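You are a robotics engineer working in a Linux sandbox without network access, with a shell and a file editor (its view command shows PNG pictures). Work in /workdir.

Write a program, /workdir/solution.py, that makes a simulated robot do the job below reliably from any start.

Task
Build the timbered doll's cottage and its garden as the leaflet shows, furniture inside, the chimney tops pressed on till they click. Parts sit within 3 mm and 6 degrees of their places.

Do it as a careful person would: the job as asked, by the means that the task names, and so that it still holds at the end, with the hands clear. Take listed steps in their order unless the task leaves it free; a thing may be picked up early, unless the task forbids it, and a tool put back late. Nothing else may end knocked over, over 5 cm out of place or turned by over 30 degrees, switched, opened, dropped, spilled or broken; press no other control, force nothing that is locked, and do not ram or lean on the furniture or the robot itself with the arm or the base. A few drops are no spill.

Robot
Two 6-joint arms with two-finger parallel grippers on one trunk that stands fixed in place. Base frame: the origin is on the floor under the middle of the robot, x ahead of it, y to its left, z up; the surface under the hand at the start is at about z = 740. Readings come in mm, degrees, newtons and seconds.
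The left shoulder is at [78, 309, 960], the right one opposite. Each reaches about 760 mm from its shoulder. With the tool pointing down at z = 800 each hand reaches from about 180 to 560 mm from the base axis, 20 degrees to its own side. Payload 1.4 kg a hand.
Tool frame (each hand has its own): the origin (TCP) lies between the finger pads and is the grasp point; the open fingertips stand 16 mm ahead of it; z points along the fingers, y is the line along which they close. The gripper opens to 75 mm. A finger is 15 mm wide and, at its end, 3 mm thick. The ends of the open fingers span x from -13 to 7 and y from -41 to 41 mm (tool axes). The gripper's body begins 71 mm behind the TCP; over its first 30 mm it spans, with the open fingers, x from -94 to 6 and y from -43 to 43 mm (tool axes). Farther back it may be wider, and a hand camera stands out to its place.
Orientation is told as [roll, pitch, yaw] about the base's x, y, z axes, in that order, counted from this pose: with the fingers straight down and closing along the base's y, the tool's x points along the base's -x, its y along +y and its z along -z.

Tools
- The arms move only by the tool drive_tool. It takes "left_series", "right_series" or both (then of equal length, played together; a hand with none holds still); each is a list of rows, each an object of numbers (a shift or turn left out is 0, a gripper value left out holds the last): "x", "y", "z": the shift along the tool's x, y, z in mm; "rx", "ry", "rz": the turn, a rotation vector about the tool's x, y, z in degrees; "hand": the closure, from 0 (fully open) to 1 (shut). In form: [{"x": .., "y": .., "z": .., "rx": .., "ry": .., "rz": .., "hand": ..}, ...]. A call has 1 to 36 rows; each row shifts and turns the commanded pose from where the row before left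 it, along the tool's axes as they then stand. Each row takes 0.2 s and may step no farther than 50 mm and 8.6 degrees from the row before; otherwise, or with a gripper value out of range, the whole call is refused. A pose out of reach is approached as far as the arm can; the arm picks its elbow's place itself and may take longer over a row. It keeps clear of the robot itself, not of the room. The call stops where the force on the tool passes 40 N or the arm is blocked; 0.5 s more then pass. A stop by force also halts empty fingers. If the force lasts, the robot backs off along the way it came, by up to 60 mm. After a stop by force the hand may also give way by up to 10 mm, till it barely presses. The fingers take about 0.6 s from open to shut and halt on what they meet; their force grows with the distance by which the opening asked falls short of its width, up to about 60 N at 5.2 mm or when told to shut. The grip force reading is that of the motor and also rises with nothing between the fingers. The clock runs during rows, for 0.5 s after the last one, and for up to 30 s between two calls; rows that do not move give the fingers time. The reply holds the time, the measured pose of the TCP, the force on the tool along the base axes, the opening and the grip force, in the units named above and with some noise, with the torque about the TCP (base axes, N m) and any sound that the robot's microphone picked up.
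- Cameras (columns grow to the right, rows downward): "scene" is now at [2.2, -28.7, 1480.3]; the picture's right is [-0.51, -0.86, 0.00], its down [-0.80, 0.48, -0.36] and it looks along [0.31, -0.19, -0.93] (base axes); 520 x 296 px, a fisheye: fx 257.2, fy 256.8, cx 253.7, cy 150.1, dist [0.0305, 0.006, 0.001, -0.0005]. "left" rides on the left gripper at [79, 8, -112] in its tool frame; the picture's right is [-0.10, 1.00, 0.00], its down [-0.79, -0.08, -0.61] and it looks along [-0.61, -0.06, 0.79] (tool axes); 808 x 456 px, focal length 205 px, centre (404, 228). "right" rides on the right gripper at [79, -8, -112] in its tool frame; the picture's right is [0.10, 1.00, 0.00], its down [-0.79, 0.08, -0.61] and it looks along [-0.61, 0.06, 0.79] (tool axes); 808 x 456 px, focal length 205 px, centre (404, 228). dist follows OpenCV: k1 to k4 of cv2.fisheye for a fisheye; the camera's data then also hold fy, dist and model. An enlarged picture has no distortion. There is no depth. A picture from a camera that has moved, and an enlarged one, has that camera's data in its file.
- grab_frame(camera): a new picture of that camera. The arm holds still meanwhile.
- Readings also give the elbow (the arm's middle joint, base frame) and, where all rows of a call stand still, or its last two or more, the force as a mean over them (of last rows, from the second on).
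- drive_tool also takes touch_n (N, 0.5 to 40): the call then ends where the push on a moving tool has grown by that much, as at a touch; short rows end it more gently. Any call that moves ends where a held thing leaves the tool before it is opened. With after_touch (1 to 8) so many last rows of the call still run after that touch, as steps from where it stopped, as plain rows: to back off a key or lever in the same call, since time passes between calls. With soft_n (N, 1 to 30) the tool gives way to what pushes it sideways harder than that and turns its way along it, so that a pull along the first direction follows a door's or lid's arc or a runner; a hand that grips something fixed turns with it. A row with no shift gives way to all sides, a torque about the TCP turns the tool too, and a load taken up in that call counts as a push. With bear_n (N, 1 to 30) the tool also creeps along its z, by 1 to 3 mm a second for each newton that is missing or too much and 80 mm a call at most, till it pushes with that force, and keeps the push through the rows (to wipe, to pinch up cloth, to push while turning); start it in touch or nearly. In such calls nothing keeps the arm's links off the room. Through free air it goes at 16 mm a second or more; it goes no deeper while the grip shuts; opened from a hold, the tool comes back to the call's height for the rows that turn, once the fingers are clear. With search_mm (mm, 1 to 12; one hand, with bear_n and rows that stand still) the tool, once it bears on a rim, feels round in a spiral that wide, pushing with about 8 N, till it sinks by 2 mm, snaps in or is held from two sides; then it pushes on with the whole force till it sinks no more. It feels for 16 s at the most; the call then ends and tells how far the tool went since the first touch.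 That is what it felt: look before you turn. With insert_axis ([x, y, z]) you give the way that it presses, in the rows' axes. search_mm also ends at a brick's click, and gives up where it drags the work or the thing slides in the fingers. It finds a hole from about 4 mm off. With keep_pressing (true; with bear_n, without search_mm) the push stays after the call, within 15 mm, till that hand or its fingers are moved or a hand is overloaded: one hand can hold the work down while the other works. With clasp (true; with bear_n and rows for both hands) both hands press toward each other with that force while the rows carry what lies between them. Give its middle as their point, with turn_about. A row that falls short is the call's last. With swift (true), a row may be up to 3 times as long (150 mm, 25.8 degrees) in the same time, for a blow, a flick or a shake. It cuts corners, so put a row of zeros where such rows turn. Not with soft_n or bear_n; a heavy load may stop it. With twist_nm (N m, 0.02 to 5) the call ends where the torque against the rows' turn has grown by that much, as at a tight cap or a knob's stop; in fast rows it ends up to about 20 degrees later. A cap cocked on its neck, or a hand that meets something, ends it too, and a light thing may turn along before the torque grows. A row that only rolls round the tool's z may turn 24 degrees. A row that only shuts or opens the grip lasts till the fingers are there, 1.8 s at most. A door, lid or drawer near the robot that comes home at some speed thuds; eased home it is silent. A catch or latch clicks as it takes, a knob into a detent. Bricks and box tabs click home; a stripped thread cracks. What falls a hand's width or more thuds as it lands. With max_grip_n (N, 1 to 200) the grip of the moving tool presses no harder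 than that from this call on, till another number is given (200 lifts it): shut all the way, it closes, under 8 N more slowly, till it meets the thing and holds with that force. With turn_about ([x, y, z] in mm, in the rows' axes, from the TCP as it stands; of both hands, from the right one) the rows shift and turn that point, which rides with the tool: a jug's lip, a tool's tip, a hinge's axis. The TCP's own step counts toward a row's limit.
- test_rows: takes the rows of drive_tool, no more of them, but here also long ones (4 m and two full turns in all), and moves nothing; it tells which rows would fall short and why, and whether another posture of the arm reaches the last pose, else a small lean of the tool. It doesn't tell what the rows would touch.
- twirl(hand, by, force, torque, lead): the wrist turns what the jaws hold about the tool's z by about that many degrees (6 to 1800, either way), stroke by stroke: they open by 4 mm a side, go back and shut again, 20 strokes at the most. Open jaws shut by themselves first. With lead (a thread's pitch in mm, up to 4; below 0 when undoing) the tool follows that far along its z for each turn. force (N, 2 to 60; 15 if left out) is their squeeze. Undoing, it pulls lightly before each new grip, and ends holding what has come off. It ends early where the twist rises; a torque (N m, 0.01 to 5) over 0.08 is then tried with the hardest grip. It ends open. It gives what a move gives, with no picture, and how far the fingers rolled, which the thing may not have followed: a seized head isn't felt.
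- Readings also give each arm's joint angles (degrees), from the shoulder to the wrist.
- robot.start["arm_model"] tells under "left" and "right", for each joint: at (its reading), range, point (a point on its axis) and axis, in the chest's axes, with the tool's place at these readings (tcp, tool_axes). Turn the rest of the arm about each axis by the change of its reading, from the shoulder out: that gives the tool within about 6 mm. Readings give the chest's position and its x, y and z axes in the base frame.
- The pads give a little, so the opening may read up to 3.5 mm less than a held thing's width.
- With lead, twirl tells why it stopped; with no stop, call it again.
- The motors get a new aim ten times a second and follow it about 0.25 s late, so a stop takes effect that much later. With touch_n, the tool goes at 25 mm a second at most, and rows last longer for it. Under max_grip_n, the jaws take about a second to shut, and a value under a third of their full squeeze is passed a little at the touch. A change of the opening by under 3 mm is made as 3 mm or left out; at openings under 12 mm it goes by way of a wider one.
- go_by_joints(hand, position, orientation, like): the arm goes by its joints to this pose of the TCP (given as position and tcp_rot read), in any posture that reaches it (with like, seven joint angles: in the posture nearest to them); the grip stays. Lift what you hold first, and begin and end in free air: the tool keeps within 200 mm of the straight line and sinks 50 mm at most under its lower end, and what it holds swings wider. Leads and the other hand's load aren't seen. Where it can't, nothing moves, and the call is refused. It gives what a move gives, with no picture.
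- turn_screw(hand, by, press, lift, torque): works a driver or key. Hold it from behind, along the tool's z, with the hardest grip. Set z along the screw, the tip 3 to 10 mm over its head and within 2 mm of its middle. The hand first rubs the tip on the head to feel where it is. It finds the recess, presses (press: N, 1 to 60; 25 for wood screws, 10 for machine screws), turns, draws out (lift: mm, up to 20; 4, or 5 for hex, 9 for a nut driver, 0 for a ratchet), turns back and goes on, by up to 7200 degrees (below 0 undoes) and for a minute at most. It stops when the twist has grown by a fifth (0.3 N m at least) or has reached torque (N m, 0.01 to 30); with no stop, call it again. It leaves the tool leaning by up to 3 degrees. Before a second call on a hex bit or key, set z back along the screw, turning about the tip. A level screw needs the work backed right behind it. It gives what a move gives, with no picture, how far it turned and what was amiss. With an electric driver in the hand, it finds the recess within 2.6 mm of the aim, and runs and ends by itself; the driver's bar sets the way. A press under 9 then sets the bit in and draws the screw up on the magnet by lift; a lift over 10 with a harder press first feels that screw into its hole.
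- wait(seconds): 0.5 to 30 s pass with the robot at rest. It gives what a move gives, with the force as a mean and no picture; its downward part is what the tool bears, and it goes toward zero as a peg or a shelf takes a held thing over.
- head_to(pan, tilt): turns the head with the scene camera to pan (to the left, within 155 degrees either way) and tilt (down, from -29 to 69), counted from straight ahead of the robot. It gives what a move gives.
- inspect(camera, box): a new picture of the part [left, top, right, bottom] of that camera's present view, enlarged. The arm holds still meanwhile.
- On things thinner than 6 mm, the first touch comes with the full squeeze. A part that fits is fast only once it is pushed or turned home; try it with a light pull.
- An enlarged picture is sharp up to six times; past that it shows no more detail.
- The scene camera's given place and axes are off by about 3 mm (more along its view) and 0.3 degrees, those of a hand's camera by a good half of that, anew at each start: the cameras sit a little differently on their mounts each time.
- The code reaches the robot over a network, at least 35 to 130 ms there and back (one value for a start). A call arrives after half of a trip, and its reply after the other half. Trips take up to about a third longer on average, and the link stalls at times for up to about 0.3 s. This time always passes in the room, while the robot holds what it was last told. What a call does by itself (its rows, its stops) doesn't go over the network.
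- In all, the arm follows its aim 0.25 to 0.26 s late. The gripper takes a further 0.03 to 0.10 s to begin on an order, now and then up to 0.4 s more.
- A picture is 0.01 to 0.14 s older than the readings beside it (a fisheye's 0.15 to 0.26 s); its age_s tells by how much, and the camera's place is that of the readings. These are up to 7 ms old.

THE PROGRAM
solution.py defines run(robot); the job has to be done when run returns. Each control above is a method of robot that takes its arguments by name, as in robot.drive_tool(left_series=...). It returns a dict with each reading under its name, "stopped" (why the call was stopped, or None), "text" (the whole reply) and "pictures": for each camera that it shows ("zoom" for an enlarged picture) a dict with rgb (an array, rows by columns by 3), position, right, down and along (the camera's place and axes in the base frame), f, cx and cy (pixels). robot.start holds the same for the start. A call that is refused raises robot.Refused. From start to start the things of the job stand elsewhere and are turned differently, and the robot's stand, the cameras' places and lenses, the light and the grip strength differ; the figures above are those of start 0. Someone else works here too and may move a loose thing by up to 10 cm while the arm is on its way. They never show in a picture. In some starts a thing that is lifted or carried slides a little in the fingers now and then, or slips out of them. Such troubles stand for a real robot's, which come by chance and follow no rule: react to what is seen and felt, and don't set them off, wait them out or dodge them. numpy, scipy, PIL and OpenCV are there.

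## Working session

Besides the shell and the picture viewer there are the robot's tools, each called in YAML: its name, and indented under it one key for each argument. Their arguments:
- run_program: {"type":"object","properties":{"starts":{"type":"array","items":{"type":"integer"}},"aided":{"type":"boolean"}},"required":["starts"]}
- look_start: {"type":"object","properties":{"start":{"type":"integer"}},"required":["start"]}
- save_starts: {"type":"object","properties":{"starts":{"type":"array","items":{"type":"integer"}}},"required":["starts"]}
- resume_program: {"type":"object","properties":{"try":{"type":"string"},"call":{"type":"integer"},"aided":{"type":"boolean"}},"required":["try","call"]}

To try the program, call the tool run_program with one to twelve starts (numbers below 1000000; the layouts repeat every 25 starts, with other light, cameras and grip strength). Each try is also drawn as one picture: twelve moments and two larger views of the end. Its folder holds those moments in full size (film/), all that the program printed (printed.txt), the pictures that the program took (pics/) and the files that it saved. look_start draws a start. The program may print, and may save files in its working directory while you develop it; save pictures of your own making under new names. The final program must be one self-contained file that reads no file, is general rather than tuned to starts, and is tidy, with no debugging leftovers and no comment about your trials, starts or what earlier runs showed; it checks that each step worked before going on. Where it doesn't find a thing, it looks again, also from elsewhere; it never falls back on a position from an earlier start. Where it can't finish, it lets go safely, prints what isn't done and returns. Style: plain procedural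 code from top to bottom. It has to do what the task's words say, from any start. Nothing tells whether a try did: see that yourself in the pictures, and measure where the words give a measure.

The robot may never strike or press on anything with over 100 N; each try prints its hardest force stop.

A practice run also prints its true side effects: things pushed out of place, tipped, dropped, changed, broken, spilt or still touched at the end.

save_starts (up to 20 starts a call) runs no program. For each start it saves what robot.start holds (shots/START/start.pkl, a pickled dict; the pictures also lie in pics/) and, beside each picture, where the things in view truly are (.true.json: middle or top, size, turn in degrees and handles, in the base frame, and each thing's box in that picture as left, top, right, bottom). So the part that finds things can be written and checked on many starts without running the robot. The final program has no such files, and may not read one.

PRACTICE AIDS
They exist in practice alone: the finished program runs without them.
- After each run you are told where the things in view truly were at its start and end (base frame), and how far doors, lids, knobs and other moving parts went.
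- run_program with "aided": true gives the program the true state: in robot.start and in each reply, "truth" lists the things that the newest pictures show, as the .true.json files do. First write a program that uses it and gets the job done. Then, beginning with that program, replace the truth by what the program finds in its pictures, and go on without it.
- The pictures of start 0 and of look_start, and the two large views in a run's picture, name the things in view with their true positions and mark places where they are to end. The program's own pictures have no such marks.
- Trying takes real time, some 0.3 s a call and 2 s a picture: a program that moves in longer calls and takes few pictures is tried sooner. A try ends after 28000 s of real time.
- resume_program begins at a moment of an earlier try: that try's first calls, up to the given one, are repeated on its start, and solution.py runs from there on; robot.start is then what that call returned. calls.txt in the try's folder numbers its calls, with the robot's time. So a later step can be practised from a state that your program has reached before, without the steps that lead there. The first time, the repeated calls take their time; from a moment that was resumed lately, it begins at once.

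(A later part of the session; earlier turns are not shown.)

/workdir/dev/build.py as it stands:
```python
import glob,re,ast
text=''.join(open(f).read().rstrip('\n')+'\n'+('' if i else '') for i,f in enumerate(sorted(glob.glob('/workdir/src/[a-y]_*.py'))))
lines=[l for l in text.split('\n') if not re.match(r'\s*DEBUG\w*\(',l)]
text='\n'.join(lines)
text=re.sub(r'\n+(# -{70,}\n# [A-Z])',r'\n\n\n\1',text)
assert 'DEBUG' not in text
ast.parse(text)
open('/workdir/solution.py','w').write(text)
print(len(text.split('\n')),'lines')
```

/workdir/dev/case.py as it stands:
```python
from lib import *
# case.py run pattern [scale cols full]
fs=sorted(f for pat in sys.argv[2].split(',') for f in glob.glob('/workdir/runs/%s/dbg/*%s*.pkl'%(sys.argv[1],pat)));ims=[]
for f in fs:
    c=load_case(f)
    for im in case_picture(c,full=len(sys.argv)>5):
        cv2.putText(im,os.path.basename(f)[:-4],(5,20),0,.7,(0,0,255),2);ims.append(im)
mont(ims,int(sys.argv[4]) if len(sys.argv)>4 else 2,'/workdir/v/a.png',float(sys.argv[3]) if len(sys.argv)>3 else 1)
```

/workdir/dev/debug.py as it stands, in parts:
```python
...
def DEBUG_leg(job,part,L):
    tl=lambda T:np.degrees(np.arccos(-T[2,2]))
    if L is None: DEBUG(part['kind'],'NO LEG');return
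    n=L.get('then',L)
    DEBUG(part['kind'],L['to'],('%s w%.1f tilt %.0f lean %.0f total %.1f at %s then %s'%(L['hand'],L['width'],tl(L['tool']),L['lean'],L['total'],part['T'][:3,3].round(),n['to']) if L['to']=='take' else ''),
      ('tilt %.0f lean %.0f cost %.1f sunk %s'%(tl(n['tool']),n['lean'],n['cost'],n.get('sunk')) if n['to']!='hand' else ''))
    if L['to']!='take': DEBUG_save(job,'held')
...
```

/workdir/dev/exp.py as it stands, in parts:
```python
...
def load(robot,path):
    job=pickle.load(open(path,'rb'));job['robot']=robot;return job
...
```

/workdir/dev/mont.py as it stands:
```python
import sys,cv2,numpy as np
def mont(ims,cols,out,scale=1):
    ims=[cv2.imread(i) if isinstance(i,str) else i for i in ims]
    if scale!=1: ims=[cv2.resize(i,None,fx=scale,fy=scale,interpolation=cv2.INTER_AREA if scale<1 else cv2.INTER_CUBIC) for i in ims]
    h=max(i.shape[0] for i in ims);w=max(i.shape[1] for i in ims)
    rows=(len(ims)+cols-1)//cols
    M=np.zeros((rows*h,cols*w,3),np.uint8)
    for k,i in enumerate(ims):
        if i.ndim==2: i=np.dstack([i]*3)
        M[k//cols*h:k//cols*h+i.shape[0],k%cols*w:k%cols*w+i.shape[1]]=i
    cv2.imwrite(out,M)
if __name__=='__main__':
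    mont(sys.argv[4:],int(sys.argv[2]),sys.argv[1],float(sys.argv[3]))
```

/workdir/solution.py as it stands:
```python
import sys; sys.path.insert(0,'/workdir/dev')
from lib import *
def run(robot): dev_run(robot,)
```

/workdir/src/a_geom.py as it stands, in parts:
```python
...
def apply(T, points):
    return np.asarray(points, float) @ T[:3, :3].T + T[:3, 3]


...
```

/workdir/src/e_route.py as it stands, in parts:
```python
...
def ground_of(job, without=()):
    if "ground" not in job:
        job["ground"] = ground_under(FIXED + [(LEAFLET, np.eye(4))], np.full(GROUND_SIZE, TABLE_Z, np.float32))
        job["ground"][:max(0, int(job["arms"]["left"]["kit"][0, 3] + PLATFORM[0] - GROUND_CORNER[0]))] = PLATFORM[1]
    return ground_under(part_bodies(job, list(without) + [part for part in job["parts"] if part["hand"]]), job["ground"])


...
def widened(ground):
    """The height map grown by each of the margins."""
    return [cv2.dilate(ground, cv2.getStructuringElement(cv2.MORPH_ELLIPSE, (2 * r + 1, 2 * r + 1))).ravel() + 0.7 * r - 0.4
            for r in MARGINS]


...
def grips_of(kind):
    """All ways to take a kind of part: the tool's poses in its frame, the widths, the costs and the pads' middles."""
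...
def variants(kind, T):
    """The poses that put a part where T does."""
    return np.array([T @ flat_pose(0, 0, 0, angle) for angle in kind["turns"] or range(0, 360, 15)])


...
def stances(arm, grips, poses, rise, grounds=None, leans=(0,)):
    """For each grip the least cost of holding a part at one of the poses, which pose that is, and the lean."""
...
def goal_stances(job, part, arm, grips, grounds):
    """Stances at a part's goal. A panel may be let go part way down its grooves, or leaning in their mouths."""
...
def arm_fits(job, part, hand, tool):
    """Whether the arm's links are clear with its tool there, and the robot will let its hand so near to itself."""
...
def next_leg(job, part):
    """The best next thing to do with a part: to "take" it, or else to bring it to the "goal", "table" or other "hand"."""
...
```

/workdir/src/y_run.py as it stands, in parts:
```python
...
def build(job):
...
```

View /workdir/v/a.png

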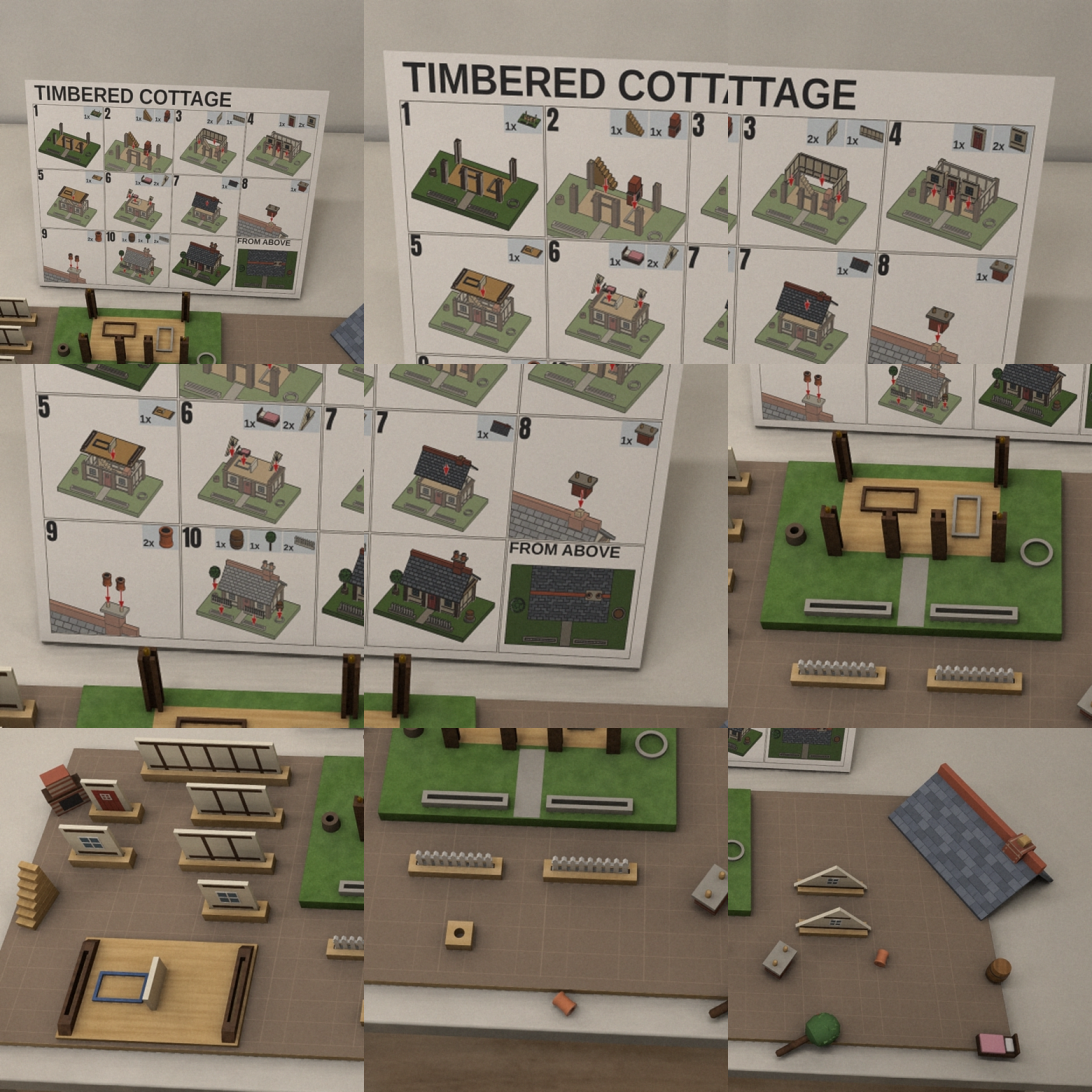

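```bash
cd /workdir && echo == 13; awk '/SAVED window/{c++} c>=2' runs/033_start13/log.txt | cut -c1-190 | grep -v "hover\|SAVED held" | head -40; echo == 1; awk '/SAVED fireplace/{c++} c>=1' runs/033_start1/log.txt | cut -c1-230 | grep -v "hover\|SAVED held" | head -40;  echo == 0; awk '/SAVED fireplace/{c++} c>=1' runs/033_start0/log.txt | cut -c1-230 | grep -v "hover\|SAVED held" | head -70
```

```text
== 13
 408 SAVED window clock 776 real 570 cpu 115
 408 loft NO LEG
 410 END cpu 117 real 575
== 1
 158 SAVED fireplace clock 312 real 241 cpu 67
 158 long wall take left w4.0 tilt 20 lean 0 total 2.6 at [ 34. 232.   0.] then goal tilt 20 lean 0 cost 1.2 sunk 58
 161    gone long wall [ 33.6 232.    0. ]
 161    gone door [-18.4 320.    0. ]
 161    patch 764 [ 42.18 270.83   6.16]
 162        long wall 808 219 q 0.20 shown 1.77 found 0.41 [ 48.28 232.59  13.72] [0.13 0.21 0.97]
 162    patch 639 [ 71.4  329.19  -9.  ]
 163        long wall 786 -7 q -0.04 shown 0.31 found 0.22 [ 70.56 243.5   -9.95] [0.06 0.03 1.  ]
 163    patch 491 [-28.13 342.07   5.58]
 164        door 520 543 q 0.91 shown 1.00 found 0.52 [-11.2  317.73  13.12] [ 0.06 -0.07  1.  ]
 164    found door [-11.2  317.73  13.12] [ 0.06 -0.07  1.  ] -180
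 164    patch 333 [ 24.67 140.63   1.2 ]
 165    patch 286 [ 71.58 238.48  -9.  ]
 166    patch 119 [ -6.98 341.07   0.  ]
 167    patch 73 [ -6.67 299.93  -0.  ]
 173 long wall take left w4.0 tilt 20 lean 0 total 2.7 at [ 34. 232.   0.] then goal tilt 20 lean 0 cost 1.2 sunk 58
 176    gone side wall [-18.4 200.    0. ]
 176    patch 1036 [ 72.69 333.    -9.  ]
 177        side wall 1032 482 q 0.82 shown 0.70 found 0.18 [ 70.62 282.63  -3.13] [0.03 0.17 0.98]
 177    patch 883 [ 43.85 267.21   3.81]
 178        side wall 513 258 q 0.38 shown 0.95 found 0.52 [ 51.39 259.28   1.09] [ 0.15 -0.03  0.99]
 178    patch 513 [-56.72 320.66  -0.  ]
 179        side wall 26 -7 q -0.04 shown 0.35 found 0.08 [-81.49 342.51  59.13] [-0.16  0.19  0.97]
 179    patch 497 [ -4.97 322.7    0.  ]
 180        side wall 17 17 q 0.14 shown 0.26 found 0.20 [-15.16 336.32  68.3 ] [-0.05 -0.08  1.  ]
 180    patch 485 [ 30.94 178.85  37.55]
 181        side wall 182 122 q 0.82 shown 0.04 found 0.04 [ 65.3  268.44  59.6 ] [ 1.  0. -0.]
 181    patch 350 [-25.27 206.7   10.43]
 182        side wall 307 339 q 1.61 shown 0.17 found 0.32 [-14.45 186.76  24.27] [ 0.23 -0.47  0.85]
 182        side wall 286 242 q 0.69 shown 0.55 found 0.29 [-10.67 177.17  10.98] [ 0.24 -0.24  0.94]
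 182    patch 121 [ -4.78 222.02  -0.  ]
 183        side wall 66 67 q 1.33 shown 0.05 found 0.10 [-22.74 182.26  12.36] [ 0.23 -0.03  0.97]
 183    patch 81 [ 71.34 233.86  -9.  ]
 184        side wall 1050 984 q 0.88 shown 0.73 found 0.12 [ 69.12 234.13  -9.  ] [0. 0. 1.]
 185    last look 0.61 [-2.82 -0.05  0.  ] [ 0.01  1.99 -0.07]
 187    close_on [-0.38  1.87  4.04] [ 0.   -0.02  0.36]
 188    close_on [-0.69  0.16 -6.24] [0.24 0.12 0.04]
 189    close_on [-0.85 -0.02 -0.88] [0.14 0.04 0.06]
 190    grip 3.2 4.0 53.0
 191 long wall goal  tilt 20 lean 0 cost 1.2 sunk 58
== 0
 196 SAVED fireplace clock 393 real 280 cpu 82
 196 long wall take left w4.0 tilt 18 lean -15 total 28.2 at [ 34. 232.   0.] then hand 
 201    last look 0.85 [-0.05 -0.17  0.38] [-0.04  0.08  0.  ]
 203    close_on [ 1.65 -3.33  4.07] [-0.04 -0.57 -0.25]
 204    close_on [-2.73 -2.99  1.65] [-0.05  0.13 -0.28]
 205    close_on [ 0.86 -2.7   0.28] [-0.04 -0.38 -0.3 ]
 206    close_on [-0.11 -1.74 -1.14] [ 0.06  0.12 -0.31]
 207    grip 3.1 4.0 59.6
 208 long wall hand  
 210    MISHAP no clear way for the right arm
 210 long wall hand  
 211    MISHAP no clear way for the right arm
 211 long wall hand  
 212    MISHAP no clear way for the right arm
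 212 long wall hand  
 213    MISHAP no clear way for the right arm
 213 long wall hand  
 221    searched in hand 0.38 -> 0.51
 221    held 0.38 ['0.86', '0.72'] [ 0.94 -1.   -0.71] [ 0.94 -0.23  1.05] sd [0.95 1.17 1.02]
 223    close_on [-0.59 -0.15 -0.75] [ 0.02 -0.02 -0.13]
 224    grip 3.0 4.0 60.1
 228 long wall goal  tilt 62 lean -18 cost 10.1 sunk 8
 235    held 0.71 ['0.72', '0.82'] [0.33 7.36 0.3 ] [ 7.73 -0.08  2.38] sd [0.23 0.16 0.2 ]
 235 long wall goal  tilt 54 lean -18 cost 9.8 sunk 8
 241    held 0.72 ['0.75', '0.81'] [ 0.11 -0.28 -0.66] [ 0.13  0.04 -0.02] sd [0.21 0.16 0.2 ]
 249    held 0.75 ['0.75', '0.81'] [0.15 0.46 0.58] [0.03 0.05 0.  ] sd [0.2  0.16 0.2 ]
 249    aligned 1.64 0.71
 257    held 0.75 ['0.75', '0.81'] [-0.36 -0.32 -0.43] [0.03 0.04 0.03] sd [0.2  0.16 0.19]
 257    aligned 1.46 0.05
 261    held 0.75 ['0.77', '0.82'] [0.16 0.01 0.34] [-0.03 -0.03 -0.04] sd [0.2  0.16 0.19]
 261    aligned 0.44 1.53
 262    lowered to 8 errors 1.13 2.54 [-8.1 -0.6  3.8]
 264    held 0.75 ['0.71', '0.81'] [0.29 0.43 0.86] [ 0.04 -0.    0.07] sd [0.2  0.16 0.22]
 264    entered 1.38 3.45
 269    placed 0.23 off 2.28 angle 2.34 [0.23 1.06 2.  ]
 272 END cpu 136 real 442
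```

```bash
cd /workdir && awk '$1>=191' runs/033_start1/log.txt | cut -c1-250 | head -20; awk '$1>=158' runs/033_start1/moves.txt | cut -c1-190 | head -16; python3 dev/case.py 033_start1 0161_long,0176,0185 0.8 2 full
```

```text
 191 long wall goal  tilt 20 lean 0 cost 1.2 sunk 58
 191 SAVED held clock 368 real 291 cpu 84
 194    REPLY left stopped in row 6 (left hand): the force on the tool passed its limit at 40 N (the readings are from after the stop); the commanded pose is now the measured one ['stops so far: 1, the hardest at 40 N', 'stopped in row 6 (left hand):
 194    MISHAP the left arm was stopped: stopped in row 6 (left hand): the force on the tool passed its limit at 40 N (the readings are from after the stop); the commanded pose is now the measured one
 194 long wall goal  tilt 20 lean 0 cost 1.2 sunk 58
 194 SAVED held clock 380 real 298 cpu 85
 195    REPLY left None ['stops so far: 1, the hardest at 40 N']
 196    REPLY left stopped in row 5 (left hand): the force on the tool passed its limit at 40 N (the readings are from after the stop); the commanded pose is now the measured one ['stops so far: 2, the hardest at 40 N', 'stopped in row 5 (left hand):
 196    MISHAP the left arm was stopped: stopped in row 5 (left hand): the force on the tool passed its limit at 40 N (the readings are from after the stop); the commanded pose is now the measured one
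 196 long wall goal  tilt 20 lean 0 cost 1.2 sunk 58
 196 SAVED held clock 383 real 300 cpu 85
 197    REPLY left None ['stops so far: 2, the hardest at 40 N']
 198    REPLY left stopped in row 6 (left hand): the force on the tool passed its limit at 40 N (the readings are from after the stop); the commanded pose is now the measured one ['stops so far: 3, the hardest at 40 N', 'stopped in row 6 (left hand):
 198    MISHAP the left arm was stopped: stopped in row 6 (left hand): the force on the tool passed its limit at 40 N (the readings are from after the stop); the commanded pose is now the measured one
 198 long wall goal  tilt 20 lean 0 cost 1.2 sunk 58
 198 SAVED held clock 386 real 303 cpu 85
 199    REPLY left None ['stops so far: 3, the hardest at 40 N']
 200    REPLY left stopped in row 4 (left hand): the force on the tool passed its limit at 40 N (the readings are from after the stop); the commanded pose is now the measured one ['stops so far: 4, the hardest at 40 N', 'stopped in row 4 (left hand):
 200    MISHAP the left arm was stopped: stopped in row 4 (left hand): the force on the tool passed its limit at 40 N (the readings are from after the stop); the commanded pose is now the measured one
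 200 long wall goal  tilt 20 lean 0 cost 1.2 sunk 58
158 311.9 left 4 [-11.05 -48.05 113.87] q [ 33.02  51.98  54.88  46.8  101.99  35.92] lag [ 2.04 -1.15  9.86] F [ 7.7 -4.3  0.4] w 28.2
159 318.0 left 22 [ 39.87 208.34 113.14] q [ 13.26  61.88  42.21  70.44 110.01 -71.4 ] lag [-0.28  5.86 -4.24] F [-0.7  0.3  0.9] w 16.2
160 320.2 left 8 [ 29.88 214.13  77.53] q [ 12.93  66.58  41.66  71.26 110.11 -71.71] lag [2.05 1.94 1.63] F [ 0.6 -1.2  0.2] w 16.2
169 333.8 right 30 [-333.38 -478.17  232.46] q [-37.99  -8.88 113.09  75.67  89.49  -8.6 ] lag [-5.35  0.03  1.57] F [ 1.1 -0.8  1.2] w 75.0
170 337.6 left 15 [-126.62   -1.9   155.28] q [ 48.01  39.71  72.71  67.69 109.91 -60.99] lag [ 0.   -3.03  7.94] F [ 3.  -3.2  0.5] w 16.2
172 342.2 left 8 [-122.39  155.27  155.56] q [ 29.2   33.36  87.14  66.7  115.56 -49.08] lag [1.97 4.85 5.11] F [ 3.1 -2.   0.5] w 16.2
174 347.1 left 14 [ 38.97 214.24 117.22] q [ 12.9   61.48  42.3   71.1  111.   -71.68] lag [ 0.58 -0.08 -7.95] F [-9.5  2.1 -0.8] w 16.2
175 349.3 left 8 [ 32.48 216.07  82.47] q [ 12.8   66.04  41.57  71.22 110.7  -71.69] lag [-0.45  0.01 -3.34] F [ 2.6 -1.1  0.6] w 16.2
186 359.1 left 8 [ 35.77 219.94  69.99] q [ 12.18  69.81  37.    73.09 110.28 -72.48] lag [-0.58  1.42  5.91] F [ 7.7 -1.2  0.8] w 16.4
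187 360.9 left 6 [ 32.95 226.99  47.59] q [ 11.48  69.6   42.49  68.   110.31 -73.71] lag [-1.7   2.83  3.62] F [ 5.8 -1.6 -1.2] w 16.4
188 363.1 left 8 [ 33.26 228.71  57.87] q [ 11.2   68.72  41.53  69.52 110.1  -73.69] lag [-2.6   2.14 -5.36] F [ 1.7 -1.2  1. ] w 16.2
189 365.1 left 7 [ 33.42 228.89  52.51] q [ 11.2   69.48  41.76  68.86 110.2  -73.69] lag [-2.53  1.92 -1.56] F [ 2.4 -1.   0.6] w 16.2
190 366.1 left 1 [ 39.71 228.97  52.09] q [ 11.13  69.52  41.61  67.29 110.46 -73.91] lag [-9.18  1.82 -2.08] F [ 5.4 -2.2  0.4] w 3.2
191 368.1 left 7 [ 43.19 229.28  99.71] q [ 10.94  64.53  39.92  71.31 110.29 -73.98] lag [ 2.73 -0.16 12.03] F [-1.6  0.1 -1.4] w 3.2
192 376.1 left 45 [ 27.73  35.07 162.4 ] q [13.19 58.6  35.09 72.39 77.43 85.9 ] lag [ 14.44 -30.87   1.09] F [4.3 0.1 0.4] w 3.2
193 378.5 left 45 [ 48.77   7.92 167.35] q [ 14.1   61.05  32.27  71.09  71.9  109.38] lag [-5.38 -4.54 -4.38] F [-6.2  0.4 -2.1] w 3.2
```

View /workdir/v/a.png

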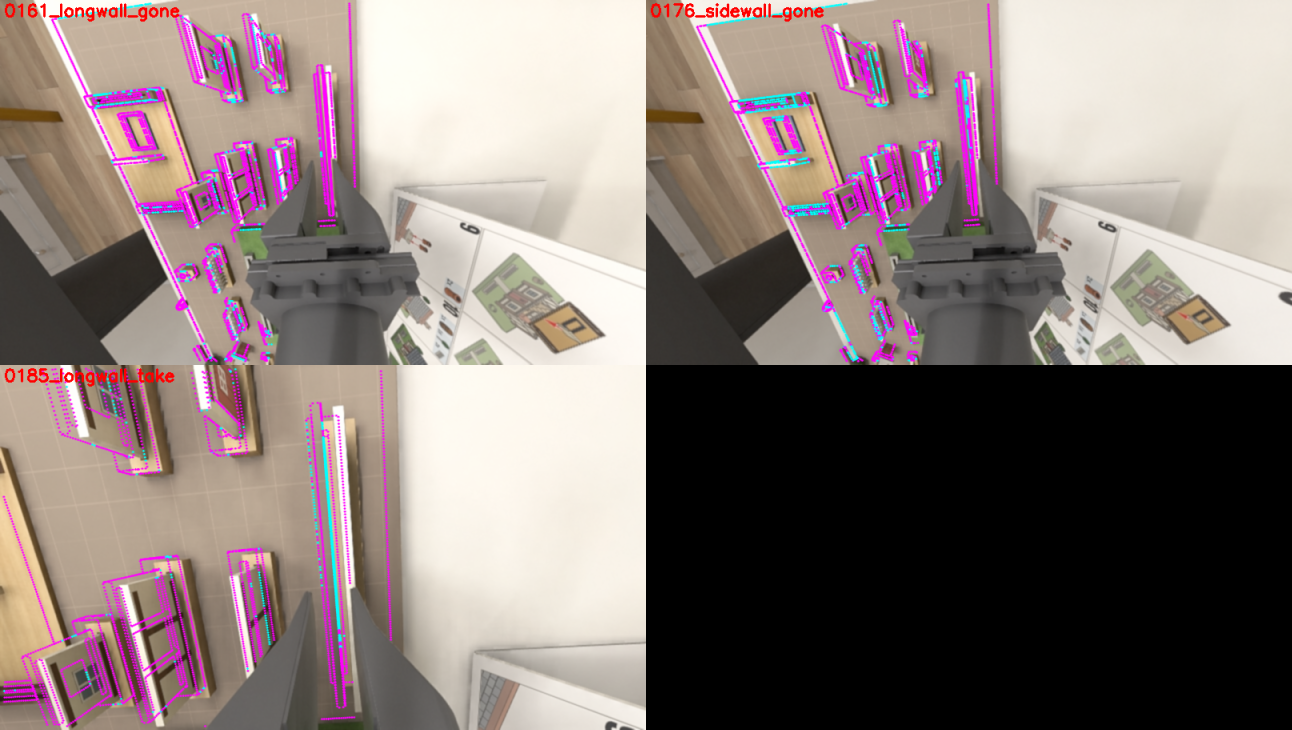

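```bash
cd /workdir && awk '$1<=158' runs/033_start1/log.txt | cut -c1-170 | grep -v "hover\|SAVED held\|patch\| q " | head -70; awk '$1>=190' runs/033_start1/moves.txt | cut -c1-190 | head -8
```

```text
  45 SAVED calibrated clock 94 real 55 cpu 13
  48    found stair [-125.29  366.46   -0.01] [ 0. -0.  1.] -105
  49    found fireplace [ -4.26 370.09  -0.22] [ 0. -0.  1.] 127
  52    found loft [-202.42  235.27   -0.63] [0.01 0.   1.  ] -0
  56    found pot [-269.74  -45.79   -2.99] [ 0.  1. -0.] 140
  62    found tree [-269.44 -150.96    4.47] [-0.95  0.19  0.26] -25
  63    found chimney [-173.81 -154.61   -0.53] [0.01 0.01 1.  ] -124
  64    found pot [-154.27 -267.91    6.04] [-0.15  0.99 -0.02] -111
  70    found roof [  -7.39 -384.01   -4.2 ] [-0.08  0.    1.  ] -57
  71    found cot [-252.6  -371.12    0.  ] [ 0. -0.  1.] 179
  72    found barrel [-173.5  -383.84    0.41] [-0.    0.01  1.  ] -27
  72 SAVED surveyed clock 146 real 131 cpu 46
  72 stair take left w18.0 tilt 10 lean 0 total 3.0 at [-125.  366.   -0.] then goal tilt 10 lean 0 cost 1.8 sunk 4
  76    last look 0.95 [ 0.04  0.27 -0.42] [0.05 0.16 0.42]
  78    close_on [-2.16  1.08 -0.24] [-0.2   0.2   0.47]
  79    close_on [-0.41  1.15 -0.07] [-0.1  -0.07  0.39]
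  80    grip 17.4 18 52.7
  81 stair goal  tilt 10 lean 0 cost 3.6 sunk 4
  89    held 0.73 ['0.81', '0.82'] [-1.39  0.31 -0.35] [ 0.14 -0.29  0.33] sd [0.25 0.14 0.22]
  94    held 0.71 ['0.88', '0.86'] [-0.24  0.77  0.5 ] [0.07 0.16 0.03] sd [0.23 0.14 0.23]
  94    aligned 0.77 0.27
  95    lowered to 4 errors 1.82 -1.54 [ 2.9 -0.7  5.3]
  97    held 0.78 ['0.81', '0.89'] [-0.52 -1.52  1.48] [-0.35  0.11  0.09] sd [0.37 0.15 0.26]
  97    entered 0.72 0.04
 102    placed 0.81 off 1.12 angle 0.22 [-0.56 -0.96 -0.16]
 103 SAVED stair clock 207 real 169 cpu 54
 103 fireplace take left w16.0 tilt 20 lean 0 total 0.7 at [ -4. 370.  -0.] then goal tilt 20 lean 0 cost 0.2 sunk 4
 107    last look 0.65 [ 0.78  0.98 -0.08] [ 0.69 -0.39  0.89]
 109    close_on [ 2.02 -2.13 -0.03] [ 0.27 -0.06 -0.14]
 110    close_on [4.2  0.4  1.84] [ 0.53 -0.84 -0.14]
 111    close_on [-0.77 -0.79  0.81] [ 0.14  0.25 -0.08]
 112    grip 15.2 16.0 52.9
 113 fireplace goal  tilt 20 lean 0 cost 0.2 sunk 4
 122    held 0.59 ['0.72', '0.77'] [-1.77  1.44 -0.33] [ 0.46 -0.14  0.  ] sd [0.18 0.22 0.17]
 127    held 0.58 ['0.17', '0.76'] [-0.29 -0.6   0.69] [ 0.3   0.16 -0.31] sd [0.23 0.31 0.21]
 127    aligned 1.19 0.36
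 135    held 0.54 ['0.80', '0.76'] [0.5  0.31 0.16] [-0.61 -0.23  0.44] sd [0.19 0.32 0.19]
 135    aligned 1.26 0.56
 141    held 0.52 ['0.67', '0.77'] [ 0.14  0.91 -0.29] [-0.86  0.01 -0.29] sd [0.22 0.37 0.21]
 141    aligned 1.40 -0.74
 149    held 0.45 ['0.63', '0.74'] [-0.46 -0.22 -0.13] [ 0.25 -0.06  0.13] sd [0.21 0.44 0.22]
 149    aligned 0.80 1.32
 150    lowered to 4 errors 0.97 0.57 [ 0.7 -0.2  3.1]
 152    held 0.47 ['0.31', '0.76'] [-0.35 -0.02  0.02] [0.44 0.17 0.1 ] sd [0.24 0.42 0.22]
 152    entered 1.17 0.63
 157    placed 0.54 off 1.51 angle 1.19 [-0.55 -1.1   0.87]
 158 SAVED fireplace clock 312 real 241 cpu 67
 158 long wall take left w4.0 tilt 20 lean 0 total 2.6 at [ 34. 232.   0.] then goal tilt 20 lean 0 cost 1.2 sunk 58
190 366.1 left 1 [ 39.71 228.97  52.09] q [ 11.13  69.52  41.61  67.29 110.46 -73.91] lag [-9.18  1.82 -2.08] F [ 5.4 -2.2  0.4] w 3.2
191 368.1 left 7 [ 43.19 229.28  99.71] q [ 10.94  64.53  39.92  71.31 110.29 -73.98] lag [ 2.73 -0.16 12.03] F [-1.6  0.1 -1.4] w 3.2
192 376.1 left 45 [ 27.73  35.07 162.4 ] q [13.19 58.6  35.09 72.39 77.43 85.9 ] lag [ 14.44 -30.87   1.09] F [4.3 0.1 0.4] w 3.2
193 378.5 left 45 [ 48.77   7.92 167.35] q [ 14.1   61.05  32.27  71.09  71.9  109.38] lag [-5.38 -4.54 -4.38] F [-6.2  0.4 -2.1] w 3.2
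194 380.1 left 8 [ 52.56   6.01 130.89] q [ 14.13  65.81  31.13  69.54  71.52 109.7 ] lag [-11.53  -1.67  10.91] F [ 7.  -1.   2.4] w 3.2
195 381.5 left 3 [ 51.2    4.37 169.32] q [ 14.3   61.26  31.49  70.92  71.51 109.82] lag [-7.07 -1.07 -7.57] F [ 0.2  1.4 -0.3] w 3.2
196 382.9 left 8 [ 56.45   1.6  136.35] q [ 14.3   65.44  31.16  68.26  70.8  109.86] lag [-15.14   2.78   4.7 ] F [-0.9  0.   1.4] w 3.2
197 384.3 left 3 [ 49.69   3.8  164.73] q [ 14.37  61.95  30.98  71.41  71.42 109.89] lag [-6.06 -0.44 -3.37] F [ 8.1 -1.7  0.4] w 3.2
```

View /workdir/runs/033_start1/film.png

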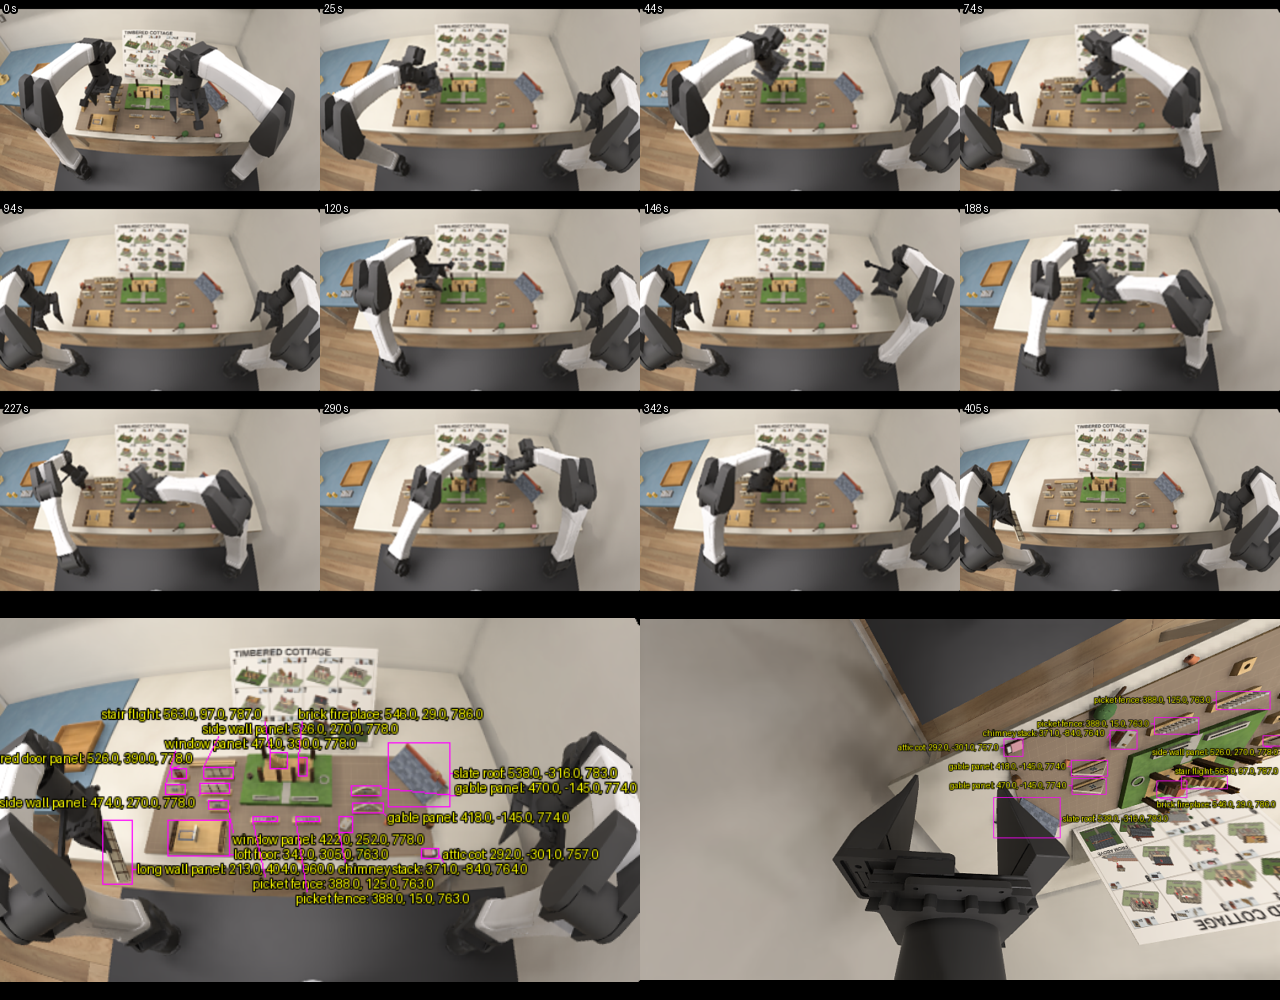

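```bash
cd /workdir
cat > dev/t.py <<'E'
from lib import *
for f,name in (('033_start5/job564.pkl','pot'),('033_start13/job408.pkl','loft')):
    job=pickle.load(open('/workdir/runs/'+f,'rb'));arms=[job['arms'][h] for h in HANDS]
    for part in job['parts']:
        if part['kind']!=name: continue
        kind=KINDS[name];print(name,part['T'][:3,3],part['T'][:3,2],apply(job['kit'],part['T'][:3,3]))
        ground=ground_of(job,[part]);grounds,grips=widened(ground),grips_of(kind)
        for arm in arms:
            p0=stances(arm,grips,variants(kind,part['T']),25,None,LEANS)['cost'];p=stances(arm,grips,variants(kind,part['T']),25,grounds,LEANS)
            e=goal_stances(job,part,arm,grips,grounds)
            fits=[arm_fits(job,part,arm['hand'],T) for T in p['tool'][np.isfinite(p['cost'])][:60]]
            print(arm['hand'],len(p0),'reach',np.isfinite(p0).sum(),'pick',np.isfinite(p['cost']).sum(),'fits',sum(fits),len(fits),'end',np.isfinite(e['cost']).sum(),'both',np.isfinite(e['cost']+p['cost']).sum(),(e['cost']+p['cost']+grips['cost']).min(),(e['cost']+grips['cost']).min())
        t=time.time();leg=next_leg(job,part);print(time.time()-t);DEBUG_leg(job,part,leg)
E
python3 dev/t.py; awk '$1>=196' runs/033_start0/moves.txt | cut -c1-190 | head -14;awk '$1>=258' runs/033_start0/moves.txt | cut -c1-190 | head -8
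```

```text
pot [-268.76   23.68   -2.07] [-0.28 -0.96 -0.08] [178.14 -51.78 745.09]
left 814 reach 81 pick 0 fits 0 0 end 129 both 0 inf 3.7396277554642046
right 814 reach 94 pick 0 fits 0 0 end 246 both 0 inf 3.248149874813635
0.515455961227417
pot NO LEG
pot [-184.75 -213.68    6.09] [0.9  0.43 0.02] [ 262.99 -288.89  751.81]
left 814 reach 206 pick 0 fits 0 0 end 112 both 0 inf 3.739802431207621
right 814 reach 233 pick 30 fits 18 30 end 242 both 16 9.117616283269511 3.1846791826041754
0.20694875717163086
pot take right w12.0 tilt 30 lean 0 total 9.1 at [-185. -214.    6.] then goal tilt 59 lean 0 cost 2.5 sunk 7
loft [-220.22  340.92   -0.09] [-0.  0.  1.] [271.12 316.1  749.48]
left 1967 reach 368 pick 181 fits 60 60 end 244 both 0 inf 0.8608866213555472
right 1967 reach 0 pick 0 fits 0 0 end 286 both 0 inf 0.6370818986824349
0.13871407508850098
loft NO LEG
196 392.8 right 4 [-13.78 -44.51 113.8 ] q [19.2  50.12 63.28 37.67 97.59 20.08] lag [-0.89  1.04  9.54] F [ 2.5  0.2 -0.1] w 28.1
197 401.9 left 41 [ 17.63 221.96 131.93] q [ 7.65 58.63 45.54 57.52 77.43 89.37] lag [ 8.49 15.31 -3.23] F [-5.2 -0.1 -1.1] w 16.0
198 403.6 left 41 [ 24.75 231.98 131.03] q [ 7.18 59.4  43.89 59.1  79.59 96.22] lag [ 1.48  5.37 -1.99] F [-1.3  0.5  0.1] w 16.0
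199 405.8 left 8 [ 19.55 235.27  99.66] q [ 6.96 62.54 43.99 59.27 79.71 96.7 ] lag [ 1.06  2.85 -3.11] F [ 0.2  0.3 -0.5] w 16.0
202 409.4 left 7 [ 22.04 237.15  80.84] q [ 6.77 66.08 40.99 60.   79.8  96.71] lag [ 3.5   2.32 -2.16] F [-2.6  0.3  0.6] w 16.0
203 411.3 left 6 [ 28.96 236.77  62.37] q [ 6.95 68.73 40.12 57.6  79.99 97.1 ] lag [3.99 0.91 0.12] F [-6.   1.4  0.9] w 16.0
204 413.5 left 8 [ 33.34 236.44  64.8 ] q [ 7.07 69.48 38.22 58.03 80.1  97.1 ] lag [0.84 0.31 0.21] F [-6.2  0.  -0.6] w 16.0
205 415.6 left 7 [ 29.74 236.14  66.16] q [ 7.13 68.54 39.53 58.1  80.01 97.21] lag [ 2.63 -1.07 -0.96] F [-6.   1.2 -0.1] w 16.0
206 417.6 left 7 [ 30.72 235.18  67.59] q [ 7.21 68.07 40.28 57.3  80.01 97.3 ] lag [ 2.2  -1.75 -2.13] F [-4.8  0.8  0. ] w 16.0
207 418.6 left 1 [ 27.11 235.17  67.3 ] q [ 7.23 68.44 39.5  58.86 79.81 97.28] lag [ 6.02 -1.55 -1.4 ] F [-5.2  2.   2.8] w 3.1
208 420.7 left 7 [ 24.09 236.82  71.81] q [ 7.44 69.93 34.78 63.83 81.13 97.68] lag [13.07 -3.81 60.29] F [ 9.5 -2.6 -8.5] w 3.0
209 426.6 right 25 [-394.84 -353.04  229.56] q [-38.33  -9.1  113.09  75.38  90.31  -8.38] lag [-4.2   3.22  1.  ] F [ 1.6 -0.3  0.4] w 28.1
210 434.3 left 35 [-245.99  123.08  261.8 ] q [23.45  8.1  99.69 51.39 60.68 72.2 ] lag [-4.34 -1.42  7.04] F [ 2.6 -0.2  0.1] w 2.9
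211 445.8 left 9 [-236.53   62.13  299.29] q [ 32.37   0.91 108.61  26.39  67.42  90.  ] lag [0.14 0.54 5.2 ] F [ 2.6 -1.3  1.2] w 2.9
258 574.8 right 7 [ 31.27 -34.49 107.2 ] q [  8.65  64.63  44.18  46.97  41.42 -74.58] lag [-0.77 -3.57 -7.29] F [0.3 0.1 1.4] w 3.0
259 576.8 right 7 [ 30.58 -34.92 106.94] q [  8.63  64.69  43.99  47.38  41.49 -74.5 ] lag [-0.63 -3.41 -7.92] F [-0.2  0.4  1.4] w 3.0
262 580.1 right 6 [ 30.95 -35.3   95.49] q [  8.56  64.64  47.02  43.89  41.31 -74.38] lag [ -8.15  -8.09 -28.19] F [-8.1 -0.6  3.8] w 3.0
265 582.4 right 1 [ 31.3  -34.71  96.43] q [  8.75  64.62  46.92  43.82  41.18 -74.3 ] lag [ 0.11 -2.28 -0.97] F [-4.9 -1.6  1.5] w 3.0
266 583.5 right 1 [ 31.42 -34.88  96.54] q [  8.61  64.62  46.91  43.81  41.19 -74.3 ] lag [-0.41 -0.9  -1.08] F [0.9 0.4 0.9] w 16.0
267 585.5 right 7 [ 27.22 -63.69 116.44] q [  5.74  60.71  49.6   47.    40.6  -77.51] lag [-0.49 -1.85  9.81] F [ 5.   1.2 -0.8] w 16.0
270 588.6 right 4 [ 29.77 -63.53 146.35] q [  5.67  57.52  49.9   47.3   40.32 -78.09] lag [ 1.13 -1.65 14.3 ] F [ 5.1  0.6 -0.5] w 16.0
271 594.6 left 27 [-397.03  505.49  226.43] q [-38.37  -9.81 114.08  75.21  89.91  -8.42] lag [-1.91 -0.17  2.84] F [2.5 1.2 0.6] w 15.9
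```

```bash
cd /workdir && ls runs/033_start1/pics | grep png | tr '\n' ' ' | cut -c1-900; echo; cat runs/033_start1/pics/$(ls runs/033_start1/pics | grep json | sed -n 12p); ls runs/033_start1; grep -n "inspect\|grab" runs/033_start1/calls.txt | head -30 | tr '\n' ';'
```

```text
000_left.png 000_right.png 000_scene.png 005_scene.png 006_zoom.png 007_zoom.png 009_left.png 010_zoom.png 013_left.png 014_zoom.png 017_left.png 018_zoom.png 021_left.png 022_zoom.png 025_left.png 026_zoom.png 029_left.png 030_zoom.png 033_zoom.png 035_right.png 036_zoom.png 039_right.png 040_zoom.png 043_right.png 044_zoom.png 047_right.png 048_zoom.png 051_right.png 052_zoom.png 055_right.png 056_zoom.png 061_zoom.png 062_zoom.png 063_zoom.png 066_zoom.png 067_zoom.png 069_zoom.png 071_zoom.png 072_zoom.png 074_zoom.png 075_zoom.png 079_zoom.png 080_zoom.png 082_zoom.png 083_zoom.png 084_zoom.png 085_zoom.png 086_zoom.png 089_zoom.png 090_zoom.png 091_zoom.png 092_zoom.png 096_zoom.png 097_zoom.png 110_left.png 111_right.png 112_zoom.png 113_zoom.png 117_zoom.png 118_zoom.png 121_zoom.png 122_zoom.png 126_zoom.png 127_zoom.png 132_zoom.png 133_zoom.png 147_left.png 148_right.png 149_z

{"position": [352.1, 316.0, 1015.1], "right": [0.8619, 0.2408, 0.4462], "down": [-0.2707, -0.5255, 0.8065], "along": [0.4287, -0.816, -0.3877], "f": 736.0, "cx": 373.5, "cy": 459.6, "age_s": 0.038}calls.txt
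dbg
film
film.png
job103.pkl
job113.pkl
job158.pkl
job191.pkl
job194.pkl
job196.pkl
job198.pkl
job200.pkl
job202.pkl
job45.pkl
job72.pkl
job81.pkl
log.txt
moves.txt
pics
printed.txt
solution.py
4:4 10.7 s grab_frame;5:5 10.8 s inspect;6:6 11.4 s inspect;8:8 15.4 s grab_frame;9:9 16.0 s inspect;11:11 19.1 s grab_frame;12:12 19.8 s inspect;14:14 25.2 s grab_frame;15:15 25.6 s inspect;17:17 32.7 s grab_frame;18:18 33.0 s inspect;20:20 38.2 s grab_frame;21:21 38.6 s inspect;23:23 43.9 s grab_frame;24:24 44.3 s inspect;26:26 52.0 s inspect;28:28 56.8 s grab_frame;29:29 57.4 s inspect;31:31 60.7 s grab_frame;32:32 61.1 s inspect;34:34 66.6 s grab_frame;35:35 67.0 s inspect;37:37 73.8 s grab_frame;38:38 74.2 s inspect;40:40 79.3 s grab_frame;41:41 79.7 s inspect;43:43 85.5 s grab_frame;44:44 85.9 s inspect;47:47 99.4 s inspect;48:48 101.3 s inspect;
```

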